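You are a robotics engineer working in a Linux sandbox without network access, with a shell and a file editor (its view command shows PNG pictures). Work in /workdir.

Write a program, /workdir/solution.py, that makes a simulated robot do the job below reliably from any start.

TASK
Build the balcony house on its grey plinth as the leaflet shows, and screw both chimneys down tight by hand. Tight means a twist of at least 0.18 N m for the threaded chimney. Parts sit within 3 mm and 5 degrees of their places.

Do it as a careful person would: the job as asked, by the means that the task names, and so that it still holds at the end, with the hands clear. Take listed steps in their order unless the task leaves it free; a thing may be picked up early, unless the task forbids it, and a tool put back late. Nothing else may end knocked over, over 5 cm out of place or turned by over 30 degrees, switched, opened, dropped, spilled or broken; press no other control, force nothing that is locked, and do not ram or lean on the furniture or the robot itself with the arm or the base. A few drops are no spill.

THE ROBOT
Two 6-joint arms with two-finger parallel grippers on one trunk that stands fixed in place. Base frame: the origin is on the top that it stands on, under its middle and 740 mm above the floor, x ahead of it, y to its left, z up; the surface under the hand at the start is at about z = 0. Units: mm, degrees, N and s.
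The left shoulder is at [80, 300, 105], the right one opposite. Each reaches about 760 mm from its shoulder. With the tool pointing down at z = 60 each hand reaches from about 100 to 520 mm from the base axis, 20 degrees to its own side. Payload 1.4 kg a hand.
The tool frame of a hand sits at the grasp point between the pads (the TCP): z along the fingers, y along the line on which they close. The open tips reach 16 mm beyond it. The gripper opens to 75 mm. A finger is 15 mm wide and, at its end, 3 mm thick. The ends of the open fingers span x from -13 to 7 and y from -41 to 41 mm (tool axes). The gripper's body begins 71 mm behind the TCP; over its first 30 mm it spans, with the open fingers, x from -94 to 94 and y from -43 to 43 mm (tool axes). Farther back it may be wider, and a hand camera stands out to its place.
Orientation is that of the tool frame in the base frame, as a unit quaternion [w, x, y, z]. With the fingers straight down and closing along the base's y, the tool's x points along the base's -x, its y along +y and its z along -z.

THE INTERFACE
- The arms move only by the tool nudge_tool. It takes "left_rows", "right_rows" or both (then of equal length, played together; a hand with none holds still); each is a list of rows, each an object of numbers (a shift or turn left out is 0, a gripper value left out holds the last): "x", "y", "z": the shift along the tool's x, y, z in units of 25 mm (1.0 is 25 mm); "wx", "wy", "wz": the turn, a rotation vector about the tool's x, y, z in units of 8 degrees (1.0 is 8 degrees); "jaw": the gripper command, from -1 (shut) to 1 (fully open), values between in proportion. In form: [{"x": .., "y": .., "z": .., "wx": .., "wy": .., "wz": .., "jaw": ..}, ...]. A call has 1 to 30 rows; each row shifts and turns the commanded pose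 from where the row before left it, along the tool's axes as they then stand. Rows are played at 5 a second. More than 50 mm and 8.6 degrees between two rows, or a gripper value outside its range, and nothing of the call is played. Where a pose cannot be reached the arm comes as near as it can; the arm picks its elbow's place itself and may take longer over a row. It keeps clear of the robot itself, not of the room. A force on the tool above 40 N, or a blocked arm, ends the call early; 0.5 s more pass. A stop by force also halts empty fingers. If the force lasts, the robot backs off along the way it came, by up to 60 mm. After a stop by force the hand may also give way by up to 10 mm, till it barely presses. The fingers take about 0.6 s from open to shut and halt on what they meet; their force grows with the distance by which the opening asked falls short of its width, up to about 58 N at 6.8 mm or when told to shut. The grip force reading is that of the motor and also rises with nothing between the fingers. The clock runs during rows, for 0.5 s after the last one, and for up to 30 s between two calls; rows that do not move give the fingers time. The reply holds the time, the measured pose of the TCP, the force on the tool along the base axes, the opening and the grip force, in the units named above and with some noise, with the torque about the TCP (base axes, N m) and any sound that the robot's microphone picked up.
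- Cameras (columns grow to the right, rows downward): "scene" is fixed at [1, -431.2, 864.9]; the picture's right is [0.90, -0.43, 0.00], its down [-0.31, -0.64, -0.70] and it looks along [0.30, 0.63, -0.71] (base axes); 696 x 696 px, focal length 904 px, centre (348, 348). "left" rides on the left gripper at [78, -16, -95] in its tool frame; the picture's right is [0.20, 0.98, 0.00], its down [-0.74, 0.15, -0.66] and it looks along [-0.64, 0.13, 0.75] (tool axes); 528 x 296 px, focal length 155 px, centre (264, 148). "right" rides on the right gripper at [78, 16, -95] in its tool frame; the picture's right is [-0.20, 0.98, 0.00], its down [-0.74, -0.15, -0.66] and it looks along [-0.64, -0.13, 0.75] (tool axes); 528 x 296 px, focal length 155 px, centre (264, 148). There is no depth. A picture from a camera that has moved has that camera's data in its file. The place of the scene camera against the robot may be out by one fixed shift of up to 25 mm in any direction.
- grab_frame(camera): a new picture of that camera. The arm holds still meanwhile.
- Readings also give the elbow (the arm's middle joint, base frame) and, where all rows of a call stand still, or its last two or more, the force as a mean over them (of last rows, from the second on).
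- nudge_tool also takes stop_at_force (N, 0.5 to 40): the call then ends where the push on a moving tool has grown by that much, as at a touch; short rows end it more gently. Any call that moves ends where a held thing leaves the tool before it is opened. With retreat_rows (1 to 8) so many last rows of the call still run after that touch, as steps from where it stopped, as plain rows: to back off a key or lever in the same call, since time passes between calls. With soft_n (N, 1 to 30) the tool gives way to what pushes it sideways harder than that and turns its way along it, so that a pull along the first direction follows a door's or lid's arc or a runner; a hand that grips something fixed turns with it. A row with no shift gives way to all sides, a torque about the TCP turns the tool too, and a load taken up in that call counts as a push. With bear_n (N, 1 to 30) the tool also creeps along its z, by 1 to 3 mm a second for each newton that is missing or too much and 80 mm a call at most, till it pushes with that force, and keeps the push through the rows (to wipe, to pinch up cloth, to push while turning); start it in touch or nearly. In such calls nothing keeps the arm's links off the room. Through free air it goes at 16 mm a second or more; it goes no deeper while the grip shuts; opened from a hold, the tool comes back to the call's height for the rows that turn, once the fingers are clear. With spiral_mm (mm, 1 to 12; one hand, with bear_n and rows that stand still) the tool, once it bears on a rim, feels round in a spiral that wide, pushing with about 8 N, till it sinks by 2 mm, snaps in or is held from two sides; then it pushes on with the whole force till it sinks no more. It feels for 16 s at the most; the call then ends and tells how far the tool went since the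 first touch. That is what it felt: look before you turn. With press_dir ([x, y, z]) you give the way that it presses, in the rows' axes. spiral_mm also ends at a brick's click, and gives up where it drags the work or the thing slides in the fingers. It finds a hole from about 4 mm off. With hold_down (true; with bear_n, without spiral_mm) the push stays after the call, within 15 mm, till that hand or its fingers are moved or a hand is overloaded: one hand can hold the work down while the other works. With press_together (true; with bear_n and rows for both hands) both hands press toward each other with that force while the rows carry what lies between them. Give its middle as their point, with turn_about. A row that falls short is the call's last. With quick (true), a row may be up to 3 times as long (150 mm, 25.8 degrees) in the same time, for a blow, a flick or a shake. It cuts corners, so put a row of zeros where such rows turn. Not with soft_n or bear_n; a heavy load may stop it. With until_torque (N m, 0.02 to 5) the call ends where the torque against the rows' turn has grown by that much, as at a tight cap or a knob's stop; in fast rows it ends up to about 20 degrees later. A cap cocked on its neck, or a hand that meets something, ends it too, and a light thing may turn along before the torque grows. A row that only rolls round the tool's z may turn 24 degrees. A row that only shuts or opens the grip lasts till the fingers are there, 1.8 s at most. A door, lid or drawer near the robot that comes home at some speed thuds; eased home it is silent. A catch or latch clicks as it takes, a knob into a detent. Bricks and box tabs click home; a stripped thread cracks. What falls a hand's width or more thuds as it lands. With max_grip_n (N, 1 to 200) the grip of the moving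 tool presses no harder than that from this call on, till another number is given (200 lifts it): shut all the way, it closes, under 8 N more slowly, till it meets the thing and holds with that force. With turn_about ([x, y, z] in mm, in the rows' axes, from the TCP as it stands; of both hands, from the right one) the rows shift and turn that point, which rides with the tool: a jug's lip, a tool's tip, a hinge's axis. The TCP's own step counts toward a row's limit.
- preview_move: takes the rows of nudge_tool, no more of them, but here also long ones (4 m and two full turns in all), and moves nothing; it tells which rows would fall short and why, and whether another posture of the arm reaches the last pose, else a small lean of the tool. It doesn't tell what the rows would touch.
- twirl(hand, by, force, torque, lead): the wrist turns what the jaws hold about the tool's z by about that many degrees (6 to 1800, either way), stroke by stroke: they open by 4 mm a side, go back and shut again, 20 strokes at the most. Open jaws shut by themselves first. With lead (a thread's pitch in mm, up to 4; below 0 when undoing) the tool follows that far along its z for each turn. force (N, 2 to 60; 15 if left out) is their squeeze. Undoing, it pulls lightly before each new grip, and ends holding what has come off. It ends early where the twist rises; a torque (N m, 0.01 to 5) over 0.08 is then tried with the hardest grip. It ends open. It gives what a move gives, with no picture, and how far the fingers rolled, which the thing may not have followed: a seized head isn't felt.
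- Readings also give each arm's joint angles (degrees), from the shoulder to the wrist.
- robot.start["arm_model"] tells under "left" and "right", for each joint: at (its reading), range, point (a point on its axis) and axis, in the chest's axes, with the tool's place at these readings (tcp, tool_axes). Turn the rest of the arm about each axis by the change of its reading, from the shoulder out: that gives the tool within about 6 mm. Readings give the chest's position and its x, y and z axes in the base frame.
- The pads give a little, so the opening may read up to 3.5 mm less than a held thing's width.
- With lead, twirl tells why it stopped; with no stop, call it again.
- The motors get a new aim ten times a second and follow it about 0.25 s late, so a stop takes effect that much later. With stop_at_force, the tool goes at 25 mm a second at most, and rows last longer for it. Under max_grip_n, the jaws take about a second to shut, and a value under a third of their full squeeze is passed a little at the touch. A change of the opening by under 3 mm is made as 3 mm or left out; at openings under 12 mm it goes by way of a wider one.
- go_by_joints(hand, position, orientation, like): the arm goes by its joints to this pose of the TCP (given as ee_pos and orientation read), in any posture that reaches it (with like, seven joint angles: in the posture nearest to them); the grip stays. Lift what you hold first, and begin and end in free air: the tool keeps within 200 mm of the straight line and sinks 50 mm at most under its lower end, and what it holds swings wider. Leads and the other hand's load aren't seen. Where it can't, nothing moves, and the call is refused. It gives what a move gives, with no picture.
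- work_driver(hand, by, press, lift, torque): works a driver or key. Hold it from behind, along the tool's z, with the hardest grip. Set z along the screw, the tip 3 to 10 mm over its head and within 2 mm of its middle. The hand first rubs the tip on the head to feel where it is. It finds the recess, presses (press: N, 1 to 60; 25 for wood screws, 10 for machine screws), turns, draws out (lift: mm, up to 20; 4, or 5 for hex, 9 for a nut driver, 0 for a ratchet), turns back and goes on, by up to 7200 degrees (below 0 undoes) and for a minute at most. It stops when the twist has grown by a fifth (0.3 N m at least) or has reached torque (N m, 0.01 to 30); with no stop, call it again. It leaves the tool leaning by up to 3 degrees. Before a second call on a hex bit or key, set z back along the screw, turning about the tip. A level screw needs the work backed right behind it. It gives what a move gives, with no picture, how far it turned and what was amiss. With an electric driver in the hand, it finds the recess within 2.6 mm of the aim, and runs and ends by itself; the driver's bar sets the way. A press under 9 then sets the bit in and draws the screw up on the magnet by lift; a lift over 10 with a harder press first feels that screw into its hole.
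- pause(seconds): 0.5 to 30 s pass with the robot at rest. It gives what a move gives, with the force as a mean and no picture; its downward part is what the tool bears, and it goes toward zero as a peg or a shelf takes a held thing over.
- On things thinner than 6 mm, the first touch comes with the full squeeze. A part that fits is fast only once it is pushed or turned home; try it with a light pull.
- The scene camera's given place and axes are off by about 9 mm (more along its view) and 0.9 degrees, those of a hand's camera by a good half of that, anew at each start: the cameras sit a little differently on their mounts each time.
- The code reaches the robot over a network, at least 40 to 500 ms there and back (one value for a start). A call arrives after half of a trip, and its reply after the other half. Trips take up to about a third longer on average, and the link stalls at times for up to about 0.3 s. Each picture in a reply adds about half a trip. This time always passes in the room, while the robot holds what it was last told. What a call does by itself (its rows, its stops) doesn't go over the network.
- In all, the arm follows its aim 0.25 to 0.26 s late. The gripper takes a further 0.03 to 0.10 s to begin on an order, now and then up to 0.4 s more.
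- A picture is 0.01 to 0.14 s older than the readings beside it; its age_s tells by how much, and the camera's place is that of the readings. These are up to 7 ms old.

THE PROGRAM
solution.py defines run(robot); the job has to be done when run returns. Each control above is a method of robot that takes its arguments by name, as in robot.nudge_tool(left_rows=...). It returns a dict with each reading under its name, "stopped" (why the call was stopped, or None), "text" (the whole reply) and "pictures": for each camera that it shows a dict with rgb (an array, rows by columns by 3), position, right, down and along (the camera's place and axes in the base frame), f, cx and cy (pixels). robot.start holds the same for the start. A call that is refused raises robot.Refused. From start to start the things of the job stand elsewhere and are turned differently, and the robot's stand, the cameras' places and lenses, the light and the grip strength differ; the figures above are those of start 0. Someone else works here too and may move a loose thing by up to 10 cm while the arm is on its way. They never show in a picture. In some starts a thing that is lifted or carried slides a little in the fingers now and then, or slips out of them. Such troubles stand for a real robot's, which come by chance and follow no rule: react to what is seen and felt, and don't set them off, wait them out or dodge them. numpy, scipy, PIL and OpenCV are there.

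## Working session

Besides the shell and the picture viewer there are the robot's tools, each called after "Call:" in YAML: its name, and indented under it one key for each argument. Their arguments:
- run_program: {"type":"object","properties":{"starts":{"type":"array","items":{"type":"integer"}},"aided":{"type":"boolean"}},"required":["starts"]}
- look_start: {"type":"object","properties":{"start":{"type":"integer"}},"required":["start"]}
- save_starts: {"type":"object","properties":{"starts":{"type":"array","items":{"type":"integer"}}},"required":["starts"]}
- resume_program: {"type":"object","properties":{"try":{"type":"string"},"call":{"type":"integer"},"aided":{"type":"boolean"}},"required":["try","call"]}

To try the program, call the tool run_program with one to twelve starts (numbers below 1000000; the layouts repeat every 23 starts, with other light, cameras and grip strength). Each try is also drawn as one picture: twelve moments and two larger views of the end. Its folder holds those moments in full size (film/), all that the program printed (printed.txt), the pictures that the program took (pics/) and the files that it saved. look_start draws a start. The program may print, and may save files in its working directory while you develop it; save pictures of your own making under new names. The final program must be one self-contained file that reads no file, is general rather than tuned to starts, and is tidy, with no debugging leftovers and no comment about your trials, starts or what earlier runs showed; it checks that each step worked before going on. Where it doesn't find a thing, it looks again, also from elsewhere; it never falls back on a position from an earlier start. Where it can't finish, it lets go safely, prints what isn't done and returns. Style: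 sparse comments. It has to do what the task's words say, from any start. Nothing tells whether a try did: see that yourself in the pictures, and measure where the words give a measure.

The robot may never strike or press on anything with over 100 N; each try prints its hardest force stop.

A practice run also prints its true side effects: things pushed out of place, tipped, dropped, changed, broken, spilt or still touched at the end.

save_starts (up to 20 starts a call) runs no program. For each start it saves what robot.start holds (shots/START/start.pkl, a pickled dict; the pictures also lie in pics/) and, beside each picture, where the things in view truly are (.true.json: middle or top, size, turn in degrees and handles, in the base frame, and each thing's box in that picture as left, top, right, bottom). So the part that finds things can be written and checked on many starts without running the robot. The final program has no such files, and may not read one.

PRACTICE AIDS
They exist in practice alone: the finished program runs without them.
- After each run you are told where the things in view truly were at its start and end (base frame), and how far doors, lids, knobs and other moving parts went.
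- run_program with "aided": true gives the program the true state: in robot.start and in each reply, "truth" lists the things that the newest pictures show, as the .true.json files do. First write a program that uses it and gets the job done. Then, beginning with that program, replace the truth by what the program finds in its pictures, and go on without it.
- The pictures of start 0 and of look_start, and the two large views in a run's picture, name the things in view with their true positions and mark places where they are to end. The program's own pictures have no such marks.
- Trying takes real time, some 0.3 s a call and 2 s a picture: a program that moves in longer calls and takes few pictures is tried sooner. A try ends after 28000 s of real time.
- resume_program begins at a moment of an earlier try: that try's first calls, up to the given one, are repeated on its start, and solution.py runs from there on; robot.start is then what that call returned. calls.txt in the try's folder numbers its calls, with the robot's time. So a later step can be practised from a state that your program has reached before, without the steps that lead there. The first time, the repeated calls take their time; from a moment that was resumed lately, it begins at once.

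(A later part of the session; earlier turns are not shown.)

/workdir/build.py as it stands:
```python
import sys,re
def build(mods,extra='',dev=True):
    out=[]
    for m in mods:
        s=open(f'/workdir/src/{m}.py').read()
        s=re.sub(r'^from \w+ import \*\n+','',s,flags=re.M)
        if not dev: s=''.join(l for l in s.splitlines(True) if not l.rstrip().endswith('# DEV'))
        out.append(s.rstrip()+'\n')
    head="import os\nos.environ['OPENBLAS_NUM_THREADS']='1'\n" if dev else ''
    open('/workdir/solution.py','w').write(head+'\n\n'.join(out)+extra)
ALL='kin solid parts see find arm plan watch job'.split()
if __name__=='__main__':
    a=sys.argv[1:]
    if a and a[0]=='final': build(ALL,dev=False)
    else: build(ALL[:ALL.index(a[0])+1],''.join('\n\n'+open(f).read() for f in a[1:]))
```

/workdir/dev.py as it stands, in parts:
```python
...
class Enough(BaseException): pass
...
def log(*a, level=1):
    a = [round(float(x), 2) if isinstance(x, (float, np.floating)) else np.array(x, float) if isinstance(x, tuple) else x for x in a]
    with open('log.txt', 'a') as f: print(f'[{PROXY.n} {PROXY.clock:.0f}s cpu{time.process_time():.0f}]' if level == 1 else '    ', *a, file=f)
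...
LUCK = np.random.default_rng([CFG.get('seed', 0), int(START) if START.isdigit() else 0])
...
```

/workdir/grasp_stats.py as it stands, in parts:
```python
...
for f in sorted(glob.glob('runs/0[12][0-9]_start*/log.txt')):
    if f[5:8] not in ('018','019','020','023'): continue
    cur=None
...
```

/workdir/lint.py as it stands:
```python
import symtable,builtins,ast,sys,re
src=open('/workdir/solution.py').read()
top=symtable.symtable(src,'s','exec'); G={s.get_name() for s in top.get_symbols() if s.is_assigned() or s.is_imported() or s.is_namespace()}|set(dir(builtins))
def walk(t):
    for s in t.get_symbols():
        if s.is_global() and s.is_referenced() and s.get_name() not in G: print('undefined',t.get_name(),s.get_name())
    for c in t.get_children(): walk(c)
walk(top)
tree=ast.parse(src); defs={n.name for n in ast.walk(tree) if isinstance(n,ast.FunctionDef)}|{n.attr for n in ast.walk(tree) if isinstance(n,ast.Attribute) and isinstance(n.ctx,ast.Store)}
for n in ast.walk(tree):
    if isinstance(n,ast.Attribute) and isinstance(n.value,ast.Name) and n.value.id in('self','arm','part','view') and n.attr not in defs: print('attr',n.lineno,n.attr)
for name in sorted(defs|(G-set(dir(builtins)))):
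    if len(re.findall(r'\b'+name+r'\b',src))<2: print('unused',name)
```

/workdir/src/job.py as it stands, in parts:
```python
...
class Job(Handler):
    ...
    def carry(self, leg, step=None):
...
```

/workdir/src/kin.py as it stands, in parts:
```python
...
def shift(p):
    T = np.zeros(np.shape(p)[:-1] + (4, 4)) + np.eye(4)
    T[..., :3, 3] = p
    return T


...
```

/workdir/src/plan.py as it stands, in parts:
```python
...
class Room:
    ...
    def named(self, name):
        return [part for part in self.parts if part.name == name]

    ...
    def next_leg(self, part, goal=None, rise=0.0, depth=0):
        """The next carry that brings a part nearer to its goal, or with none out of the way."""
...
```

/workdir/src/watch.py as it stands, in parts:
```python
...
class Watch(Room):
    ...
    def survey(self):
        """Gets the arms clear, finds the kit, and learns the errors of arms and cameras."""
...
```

```bash
cd /workdir && cat > relay.py <<'EOF'
def _relay(self, step):
    if not self.surveyed: return self.survey()
    self.dev_n = getattr(self, 'dev_n', 0) + 1
    if self.dev_n > 16: raise Enough('enough')
    self.setbacks = 1
    leg = self.next_leg(self.named('upper storey')[0])
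    e = shift(LUCK.uniform(-3, 3, 3) * (1, 0, 1)); log('ERR', e[:3, 3])
    self.carry(leg._replace(take=leg.take @ e, grasp=leg.grasp @ e))
Job.advance = _relay
EOF
python build.py job dev.py relay.py; timeout 500 python dry.py "[1,3,4,7,12,13,15,16,19]" | cut -c1-260
```

```text
1 3s rows 742 rt 0.2 n17 low0.16 uppr21^ DRAG12/37 grol14 GROr56 DOOr56 FLOr35 UPPr49 SHUr42 SHUr42 BALr14 BALr28 BALr35 BALr42 HANr49 ROOr56 CHIr42 CHIr42
3 3s rows 819 rt 0.2 n18 low0.19 DRAG24/15 GROr56 DOOr56 FLOr35 uppl28^ UPPr56 SHUr42 SHUr49 BALr0 BALr7 BALr28 BALr42 hanl28 HANr7 rool0 ROOr42 CHIr42 CHIr42
4 3s rows 690 rt 0.2 n17 low0.37 DRAG16/20 grol7 GROr56 DOOr56 FLOr35 uppl42 UPPr49 SHUr49 SHUr42 BALr14 BALr7 BALr7 BALr(w13 38>52 up[0 0 1]) HANr28 ROOr56 CHIr42 CHIr42
7 3s rows 695 rt 0.2 n17 low0.23 DRAG12/45 GROr56 DOOr56 flol7 FLOr35 uppl35 UPPr56 SHUr42 SHUr49 BALr0 BALr28 BALr35 BALr42 HANr7 ROOr56 CHIr42 CHIr42
12 3s rows 615 rt 0.2 n17 low0.19 hanr7 DRAG25/39 grol42 GROr56 DOOr56 FLOr35 UPPr42 SHUr49 SHUr42 BALr14 BALr28 BALr28 BALr0 HANr7 ROOr56 CHIr42 CHIr42
13 3s rows 686 rt 0.2 n17 low0.32 DRAG8/76 grol0 GROr56 DOOr56 FLOr35 uppl28 UPPr49 SHUr42 SHUr49 BALr7 BALr7 BALr7 BALr28 HANr28 ROOr56 CHIr42 CHIr35
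15 3s rows 725 rt 0.2 n18 low0.31 DRAG48/31 gror0 GROr56 DOOr56 FLOr35 uppl28 UPPr56 SHUr49 SHUr42 BALr28 BALr7 BALr28 BALr0 hanl7 HANr7 ROOr56 CHIr42 CHIr42
16 3s rows 759 rt 0.2 n18 low0.37 DRAG4/30 GROl63 DOOr56 flor0 FLOr35 uppl0T5^ UPPr56 SHUr42 SHUr56 BALr7 BALr7 BALr28 BALr35 HANr7 rool0 ROOr42 chir14 CHIr42
19 3s rows 664 rt 0.2 n18 low0.23 DRAG40/20 grol7 GROr56 DOOr56 FLOr35 uppr14 UPPr42 SHUr49 SHUr42 BALr28 BALr28 BALr28 BALr7 HANr7 rool35 ROOr42 CHIr42 CHIr42
```

Call:
run_program:
  starts: [85,77,62]
  aided: true

```text
start 85: the program ran to its end; ended at 540 s after 389 calls; force stops 0; side effects: none; picture: runs/027_start85/film.png
truly, at the start (base frame, mm): house plinth middle [423.0, -189.0, 106.0], turned 11.0 degrees; ground storey middle [250.0, 163.0, 35.0], turned 5.0 degrees; balcony floor middle [195.0, 9.0, 9.0], turned -62.0 degrees; upper storey middle [581.0, 168.0, 36.0], turned -96.0 degrees; tiled roof middle [256.0, 286.0, 18.0], turned 6.0 degrees; house door middle [430.0, -405.0, 38.0], turned -90.0 degrees; balcony shutter middle [430.0, -347.0, 38.0], turned -90.0 degrees; balcony shutter middle [430.0, -463.0, 38.0], turned -90.0 degrees; baluster middle [504.0, -323.0, 20.0], turned 152.0 degrees; baluster middle [310.0, -303.0, 20.0], turned 42.0 degrees; baluster middle [278.0, -139.0, 20.0], turned 172.0 degrees; baluster middle [496.0, -470.0, 20.0], turned 22.0 degrees; handrail middle [233.0, -208.0, 6.0], turned 171.0 degrees; threaded chimney middle [206.0, -141.0, 15.0], turned -26.0 degrees; threaded chimney middle [163.0, -286.0, 15.0], turned 88.0 degrees; lacquer tin middle [490.0, 345.0, 31.0], turned -90.0 degrees
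truly, at the end (base frame, mm): house plinth middle [423.0, -189.0, 106.0], turned 11.0 degrees; ground storey middle [250.0, 163.0, 35.0], turned 5.0 degrees; balcony floor middle [195.0, 9.0, 9.0], turned -62.0 degrees; upper storey middle [315.0, 21.0, 36.0], turned -61.0 degrees; tiled roof middle [256.0, 286.0, 18.0], turned 6.0 degrees; house door middle [430.0, -405.0, 38.0], turned -90.0 degrees; balcony shutter middle [430.0, -463.0, 38.0], turned -90.0 degrees; baluster middle [504.0, -323.0, 20.0], turned 152.0 degrees; baluster middle [310.0, -303.0, 20.0], turned 42.0 degrees; baluster middle [278.0, -139.0, 20.0], turned 172.0 degrees; handrail middle [233.0, -208.0, 6.0], turned 171.0 degrees; threaded chimney middle [206.0, -141.0, 15.0], turned -26.0 degrees; threaded chimney middle [163.0, -286.0, 15.0], turned 88.0 degrees; bus bonnet middle [222.0, -605.0, 14.0], turned -90.0 degrees; wheel set middle [225.0, -688.0, 20.0], turned -90.0 degrees; wheel set middle [317.0, -688.0, 20.0], turned -90.0 degrees

start 77: the program ran to its end; ended at 531 s after 372 calls; force stops 0; side effects: none; picture: runs/027_start77/film.png
truly, at the start (base frame, mm): house plinth middle [412.0, 193.0, 106.0], turned -103.0 degrees; ground storey middle [275.0, 684.0, 35.0], turned 70.0 degrees; balcony floor middle [193.0, 438.0, 9.0], turned 67.0 degrees; upper storey middle [433.0, 419.0, 36.0], turned -94.0 degrees; tiled roof middle [546.0, 519.0, 18.0], turned -101.0 degrees; house door middle [430.0, -5.0, 38.0], turned -90.0 degrees; balcony shutter middle [430.0, 53.0, 38.0], turned -90.0 degrees; balcony shutter middle [430.0, -63.0, 38.0], turned -90.0 degrees; baluster middle [306.0, -124.0, 20.0], turned -75.0 degrees; baluster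 middle [292.0, 190.0, 20.0], turned 43.0 degrees; baluster middle [294.0, 90.0, 20.0], turned -150.0 degrees; baluster middle [241.0, 30.0, 20.0], turned -111.0 degrees; handrail middle [211.0, 207.0, 6.0], turned 77.0 degrees; threaded chimney middle [137.0, 309.0, 15.0], turned 75.0 degrees; threaded chimney middle [282.0, 145.0, 15.0], turned 173.0 degrees; bus bumper middle [407.0, -286.0, 7.0], turned -90.0 degrees
truly, at the end (base frame, mm): house plinth middle [412.0, 193.0, 106.0], turned -103.0 degrees; ground storey middle [275.0, 684.0, 35.0], turned 70.0 degrees; balcony floor middle [193.0, 438.0, 9.0], turned 67.0 degrees; upper storey middle [364.0, 389.0, 36.0], turned -149.0 degrees; tiled roof middle [546.0, 519.0, 18.0], turned -101.0 degrees; house door middle [430.0, -5.0, 38.0], turned -90.0 degrees; balcony shutter middle [430.0, 53.0, 38.0], turned -90.0 degrees; balcony shutter middle [430.0, -63.0, 38.0], turned -90.0 degrees; baluster middle [292.0, 190.0, 20.0], turned 43.0 degrees; baluster middle [294.0, 90.0, 20.0], turned -150.0 degrees; baluster middle [241.0, 30.0, 20.0], turned -111.0 degrees; handrail middle [211.0, 207.0, 6.0], turned 77.0 degrees; threaded chimney middle [137.0, 309.0, 15.0], turned 75.0 degrees; threaded chimney middle [282.0, 145.0, 15.0], turned 173.0 degrees; leaflet middle [610.0, 154.0, 133.0], turned -90.0 degrees; lacquer tin middle [490.0, 745.0, 31.0], turned -90.0 degrees

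start 62: the program ran to its end; ended at 551 s after 437 calls; force stops 0; side effects: none; picture: runs/027_start62/film.png
truly, at the start (base frame, mm): house plinth middle [423.0, -189.0, 106.0], turned 11.0 degrees; ground storey middle [250.0, 163.0, 35.0], turned 5.0 degrees; balcony floor middle [195.0, 9.0, 9.0], turned -62.0 degrees; upper storey middle [581.0, 168.0, 36.0], turned -96.0 degrees; tiled roof middle [256.0, 286.0, 18.0], turned 6.0 degrees; house door middle [430.0, -405.0, 38.0], turned -90.0 degrees; balcony shutter middle [430.0, -347.0, 38.0], turned -90.0 degrees; balcony shutter middle [430.0, -463.0, 38.0], turned -90.0 degrees; baluster middle [504.0, -323.0, 20.0], turned 152.0 degrees; baluster middle [310.0, -303.0, 20.0], turned 42.0 degrees; baluster middle [278.0, -139.0, 20.0], turned 172.0 degrees; baluster middle [496.0, -470.0, 20.0], turned 22.0 degrees; handrail middle [233.0, -208.0, 6.0], turned 171.0 degrees; threaded chimney middle [206.0, -141.0, 15.0], turned -26.0 degrees; threaded chimney middle [163.0, -286.0, 15.0], turned 88.0 degrees; lacquer tin middle [490.0, 345.0, 31.0], turned -90.0 degrees
truly, at the end (base frame, mm): house plinth middle [423.0, -189.0, 106.0], turned 11.0 degrees; ground storey middle [202.0, 200.0, 35.0], turned 6.0 degrees; balcony floor middle [195.0, 9.0, 9.0], turned -62.0 degrees; upper storey middle [323.0, 46.0, 36.0], turned -38.0 degrees; tiled roof middle [256.0, 286.0, 18.0], turned 6.0 degrees; house door middle [430.0, -405.0, 38.0], turned -90.0 degrees; balcony shutter middle [430.0, -347.0, 38.0], turned -90.0 degrees; balcony shutter middle [430.0, -463.0, 38.0], turned -90.0 degrees; baluster middle [504.0, -323.0, 20.0], turned 152.0 degrees;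 baluster middle [310.0, -303.0, 20.0], turned 42.0 degrees; baluster middle [278.0, -139.0, 20.0], turned 172.0 degrees; baluster middle [496.0, -470.0, 20.0], turned 22.0 degrees; handrail middle [233.0, -208.0, 6.0], turned 171.0 degrees; threaded chimney middle [206.0, -141.0, 15.0], turned -26.0 degrees; threaded chimney middle [163.0, -286.0, 15.0], turned 88.0 degrees; bus bonnet middle [222.0, -605.0, 14.0], turned -90.0 degrees
Setback: a part has been moved
```

```bash
cd /workdir && cp old/solution_025.py solution.py; sed -i "s/if f\[5:8\] not in ('018','019','020','023')/if f[5:8] not in sys.argv[1].split(',')/; s/if k\[0\]=='upper storey' and k\[1\]\[0\]==0 or.*/if k[0]=='upper storey':/" grasp_stats.py && python grasp_stats.py 027; grep -h "lower" runs/027_*/log.txt | awk -F'[][]' '{print $4}' | awk '{printf "%s ", $3}'
```

```text
('upper storey', (12, 0, 53)) 1 dw [-0.4 -0.4 -0.4] hold rms [1.5 0.1 1.2 0.2 0.3 0.6]
('upper storey', (12, 0, 54)) 2 dw [-0.5 -0.5 -0.5] hold rms [0.5 0.1 7.  0.4 0.2 0.1]
('upper storey', (12, 0, 55)) 2 dw [-0.4 -0.4 -0.4] hold rms [1.1 0.2 1.6 0.  0.3 0.7]
('upper storey', (13, 0, 52)) 2 dw [-0.7 -0.6 -0.4] hold rms [0.9 0.2 1.7 0.2 0.3 0.2]
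('upper storey', (13, 0, 54)) 3 dw [-0.5 -0.4 -0.4] hold rms [1.  0.1 1.3 0.1 0.2 0.1]
('upper storey', (13, 0, 56)) 1 dw [-0.4 -0.4 -0.4] hold rms [0.8 0.2 1.9 0.4 0.4 0.2]
('upper storey', (14, 0, 51)) 1 dw [-0.5 -0.5 -0.5] hold rms [0.4 0.1 1.9 0.1 0.  0. ]
('upper storey', (14, 0, 53)) 1 dw [-0.4 -0.4 -0.4] hold rms [0.9 0.1 0.6 0.  0.7 0.6]
('upper storey', (14, 0, 54)) 2 dw [-0.4 -0.4 -0.4] hold rms [1.6 0.1 0.8 0.4 0.4 0.1]
('upper storey', (14, 0, 55)) 3 dw [-0.7 -0.5 -0.4] hold rms [0.2 0.2 1.  0.2 0.2 0.3]
('upper storey', (14, 0, 57)) 1 dw [-0.4 -0.4 -0.4] hold rms [0.7 0.2 2.3 0.3 0.2 0.2]
('upper storey', (15, 0, 51)) 2 dw [-0.4 -0.4 -0.4] hold rms [0.2 0.2 0.9 0.1 0.2 0.2]
('upper storey', (15, 0, 53)) 2 dw [-0.5 -0.4 -0.4] hold rms [0.6 0.1 0.7 0.1 0.1 0.3]
('upper storey', (15, 0, 54)) 2 dw [-0.4 -0.4 -0.4] hold rms [0.5 0.2 0.7 0.2 0.1 0. ]
('upper storey', (15, 0, 55)) 2 dw [-0.5 -0.5 -0.5] hold rms [0.3 0.1 0.8 0.2 0.2 0.1]
('upper storey', (15, 0, 56)) 1 dw [-0.4 -0.4 -0.4] hold rms [0.9 0.2 0.1 0.2 0.1 0.3]
('upper storey', (16, 0, 50)) 1 dw [-0.5 -0.5 -0.5] hold rms [0.5 0.1 1.  0.2 0.2 0.6]
('upper storey', (16, 0, 51)) 1 dw [-0.4 -0.4 -0.4] hold rms [0.1 0.  0.1 0.2 0.  0.1]
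('upper storey', (16, 0, 52)) 3 dw [-0.5 -0.4 -0.4] hold rms [0.5 0.2 5.3 0.1 1.1 0.2]
('upper storey', (16, 0, 54)) 3 dw [-0.5 -0.4 -0.4] hold rms [1.2 0.1 0.9 0.2 0.2 0.2]
('upper storey', (17, 0, 51)) 3 dw [-0.5 -0.4 -0.4] hold rms [0.9 0.1 1.1 0.1 0.4 0.2]
('upper storey', (17, 0, 52)) 2 dw [-0.4 -0.4 -0.4] hold rms [0.7 0.2 1.1 0.1 0.1 0.2]
('upper storey', (17, 0, 53)) 1 dw [-0.5 -0.5 -0.5] hold rms [1.  0.  0.5 0.1 0.1 0.3]
('upper storey', (18, 0, 53)) 3 dw [-0.7 -0.6 -0.5] hold rms [0.9 0.1 1.2 0.2 0.2 0.2]
('upper storey', (18, 0, 54)) 1 dw [-0.5 -0.5 -0.5] hold rms [2.  0.  1.9 0.1 0.  0.4]
('upper storey', (18, 0, 55)) 1 dw [-0.7 -0.7 -0.7] hold rms [0.  0.3 1.6 0.2 0.  0.3]
027_start62 upp False 7.0 -0.5 [-0.5  0.   9.9 -0.5 -0.3  0.1] [-0.5  0.  10.  -0.6 -0.3  0.1]
027_start62 upp False 7.0 -0.5 [-0.6  0.1 -0.3  0.1  0.1  0. ] [-0.6  0.1 -0.3  0.2  0.1  0. ]
027_start62 upp False 28.0 -0.5 [-1.5  0.1 -2.1 -0.  -0.2 -0.2] [-1.5  0.  -2.2 -0.  -0.3 -0.2]
027_start85 upp False 14.0 -0.4 [-0.7  0.2  0.4 -0.1 -0.1  0.1] [-0.7  0.2  0.3 -0.2 -0.1  0.1]
027_start85 upp False 14.0 -0.4 [ 0.6  0.1  0.8  0.1  0.2 -0.1] [ 0.5  0.1  0.8  0.1  0.2 -0. ]
027_start62 upp False 21.0 -0.5 [ 1.  -0.  -0.5  0.1 -0.1  0.3] [ 0.9 -0.  -0.6  0.1 -0.1  0.2]
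027_start62 upp False 14.0 -0.5 [-1.2 -0.1 -1.1 -0.2 -0.2 -0.2] [-1.2 -0.1 -1.1 -0.2 -0.2 -0.2]
027_start62 upp False 14.0 -0.5 [ 0.   0.1  0.9  0.1 -0.1  0.2] [ 0.1  0.1  0.9  0.1 -0.1  0.2]
027_start77 upp False 7.0 -0.7 [-1.  -0.1  1.6  0.2  0.1 -0.3] [-1.  -0.2  1.6  0.4 -0.  -0.3]
027_start62 upp False 28.0 -0.5 [-0.1 -0.1 -0.9 -0.1 -0.2  0.1] [-0.1 -0.1 -0.8 -0.  -0.1  0.1]
027_start62 upp False 28.0 -0.5 [-0.4  0.  -0.7  0.3 -0.1  0.2] [-0.4  0.  -0.8  0.3 -0.1  0.2]
027_start62 upp False 28.0 -0.5 [-0.8 -0.1 -1.9  0.1 -0.6  0. ] [-0.7 -0.  -1.8  0.1 -0.5 -0. ]
027_start77 upp False 0.0 -0.4 [ 0.5 -0.1 -1.  -0.1  0.  -0.2] [ 0.5 -0.1 -1.  -0.1  0.  -0.2]
027_start85 upp False 28.0 -0.4 [0.1 0.3 8.9 0.1 1.8 0.2] [0.2 0.5 8.8 0.1 1.9 0.2]
027_start62 upp False 21.0 -0.5 [ 2.   0.   1.9 -0.1  0.   0.4] [1.9 0.1 1.8 0.1 0.  0.2]
027_start62 upp False 28.0 -0.5 [-0.5  0.1 -1.   0.2 -0.2  0.6] [-0.5 -0.  -1.2  0.5  0.   0.5]
027_start62 upp False 21.0 -0.5 [-1.4 -0.1 -1.5 -0.1 -0.6  0.1] [-1.4 -0.1 -1.5 -0.2 -0.6  0.1]
027_start85 upp False 14.0 -0.4 [ 0.5  0.1  1.  -0.  -0.1 -0. ] [ 0.4  0.1  1.  -0.  -0.1 -0. ]
027_start85 upp False 14.0 -0.4 [0.5 0.2 0.7 0.1 0.3 0.3] [ 0.4  0.2  0.7 -0.1  0.1  0.3]
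027_start62 upp False 21.0 -0.5 [ 0.3 -0.1 -0.1  0.1  0.1 -0.4] [ 0.3 -0.2 -0.1  0.   0.1 -0.2]
027_start77 upp False 0.0 -0.4 [-0.8 -0.1  1.  -0.1 -0.  -0.1] [-0.8 -0.1  0.9 -0.1 -0.  -0.1]
027_start62 upp False 28.0 -0.5 [ 1.7 -0.1 -0.8 -0.2  0.1 -0.1] [ 1.7 -0.1 -0.8 -0.2  0.1 -0.1]
027_start77 upp False 0.0 -0.4 [-1.1 -0.1  1.3  0.2 -0.2 -0.1] [-1.1 -0.1  1.4  0.6  0.1 -0.3]
027_start77 upp False 0.0 -0.4 [ 0.6  0.  -0.3  0.1 -0.  -0.3] [ 0.6 -0.  -0.3  0.2 -0.1 -0.2]
027_start62 upp False 7.0 -0.5 [ 0.4  0.1  1.9  0.1 -0.   0. ] [ 0.4  0.1  2.   0.1  0.  -0. ]
027_start77 upp False 21.0 -0.4 [-0.1 -0.2  0.5 -0.3 -0.1  0.2] [-0.1 -0.1  0.5 -0.4 -0.2  0.2]
027_start77 upp False 0.0 -0.7 [-0.3 -0.1  1.2 -0.1  0.   0. ] [-0.4 -0.   1.3  0.1 -0.1 -0.1]
027_start85 upp False 21.0 -0.4 [-0.   0.3 -1.  -0.  -0.3  0.6] [-0.   0.4 -1.  -0.  -0.4  0.5]
027_start77 upp False 21.0 -0.4 [-0.2 -0.1 -1.2 -0.  -0.2 -0.2] [-0.3 -0.2 -1.3  0.2 -0.3 -0.2]
027_start85 upp False 21.0 -0.4 [-0.2  0.3  0.5  0.1 -0.1  0.2] [-0.2  0.3  0.5  0.  -0.2  0.1]
027_start77 upp False 0.0 -0.4 [-0.9 -0.1 -0.1  0.6  0.5 -0.1] [-0.9 -0.2 -0.6  0.9  0.2 -0.1]
027_start85 upp False 14.0 -0.4 [ 2.1  0.1  1.1  0.1  0.1 -0.1] [ 2.1  0.1  1.4  0.1  0.2 -0.1]
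027_start77 upp False 14.0 -0.4 [-1.5 -0.2 -2.2  0.  -0.5 -0.9] [-1.5 -0.2 -2.3  0.3 -0.6 -1. ]
027_start77 upp False 21.0 -0.4 [-0.6 -0.2  0.5 -0.  -0.1 -0. ] [-0.6 -0.2  0.4 -0.3 -0.2  0.1]
027_start77 upp False 7.0 -0.4 [-0.8 -0.2 -1.9  0.4 -0.4 -0.2] [-0.7 -0.3 -2.   0.9 -0.3 -0.2]
027_start77 upp False 0.0 -0.4 [-0.1  0.   0.1  0.2 -0.  -0.1] [-0.1 -0.   0.3  0.1  0.1 -0. ]
027_start77 upp False 14.0 -0.4 [ 0.5 -0.3  0.4  0.2  0.  -0.3] [ 0.4 -0.3  0.2  0.2 -0.2 -0.2]
027_start85 upp False 14.0 -0.7 [ 1.2  0.1  2.4 -0.1  0.5 -0. ] [ 1.1  0.1  2.4 -0.1  0.4 -0. ]
027_start77 upp False 21.0 -0.4 [-1.5 -0.1 -1.2 -0.2 -0.3  0.6] [-1.4 -0.1 -1.2 -0.2 -0.3  0.6]
027_start77 upp False 14.0 -0.4 [-0.9 -0.2 -0.1  0.2 -0.1  0.3] [-0.8 -0.2 -0.1  0.2  0.   0.3]
027_start85 upp False 28.0 -0.4 [-0.9  0.1 -0.6  0.  -0.7 -0.6] [-0.9  0.1 -0.6  0.1 -0.6 -0.6]
027_start85 upp False 14.0 -0.4 [ 0.5  0.1  1.  -0.  -0.1  0. ] [0.5 0.1 1.  0.  0.1 0.1]
027_start85 upp False 21.0 -0.4 [ 0.6  0.3 -0.4 -0.2 -0.2  0. ] [ 0.6  0.3 -0.4 -0.3 -0.2  0.1]
027_start85 upp False 14.0 -0.4 [-0.9  0.1  0.4 -0.1 -0.1  0.2] [-0.9  0.1  0.3 -0.1 -0.2  0.2]
027_start85 upp False 28.0 -0.4 [ 0.1  0.3  1.5  0.1  0.1 -0.2] [ 0.2  0.4  1.7  0.1  0.2 -0.3]
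027_start85 upp False 21.0 -0.7 [-0.   0.3  1.6 -0.2  0.   0.3] [ 0.1  0.2  1.7 -0.2  0.1  0.3]
027_start85 upp False 21.0 -0.4 [ 0.7  0.2  2.3 -0.3  0.2 -0.2] [ 0.7  0.3  2.1 -0.3  0.2 -0.2]
3.14 2.97 3.37 2.8 3.77 3.29 3.99 3.93 2.86 3.05 3.25 2.92 2.6 3.19 3.2 2.86 2.63 3.26 3.06 3.39 3.06 2.82 3.37 3.2 2.34 2.19 1.88 3.31 3.19 2.45 2.07 3.07 2.77 2.4 2.75 3.19 2.34 2.61 2.6 2.78 3.01 2.78 2.66 2.57 2.59 2.72 2.55 
```

```bash
cd /workdir && python build.py final && python lint.py; grep -nE "DEV|[^.]log\(|snap\(|open\(|dbg|truth|pickle" solution.py; cp solution.py old/solution_028.py; rm -rf old/src_028; cp -r src old/src_028; diff old/solution_025.py solution.py
```

```text
1128c1128,1129
<         if self.play(path, opening) or abs(self.q - path[-1]).max() > 6:
---
>         """Plays a path through free air, where a miss at its end shows that the aim is out of step."""
>         if self.play(path, opening):
1131c1132,1133
<         if not self.held and (distance > 13 or angle > 2.8):
---
>         astray = abs(self.q - path[-1]).max() > 6
>         if astray or not self.held and (distance > 13 or angle > 2.8):
1132a1135,1136
>         if astray:
>             self.balk(path[-1])
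1198c1202
< # Where the pads may meet on a part: point, closing axis, width, cost.
---
> # Where the pads may meet on a part: point, closing axis, width, cost. Between two frames a finger would wedge.
1202c1206
<     "upper storey": spots([0], [0], [54], 1, 46.6, 0) + spots((-60, 60), [1.65], (40, 55), 1, 43.3, 1),
---
>     "upper storey": spots((-15, 15), [0], [54], 1, 46.6, 0) + spots((-60, 60), [1.65], (40, 55), 1, 43.3, 1),
1214c1218
<     "upper storey": storey_spots(72) + spots([0], [0], [16], 1, 46.6, 1),
---
>     "upper storey": storey_spots(72) + spots((-15, 15), [0], [16], 1, 46.6, 1),
```

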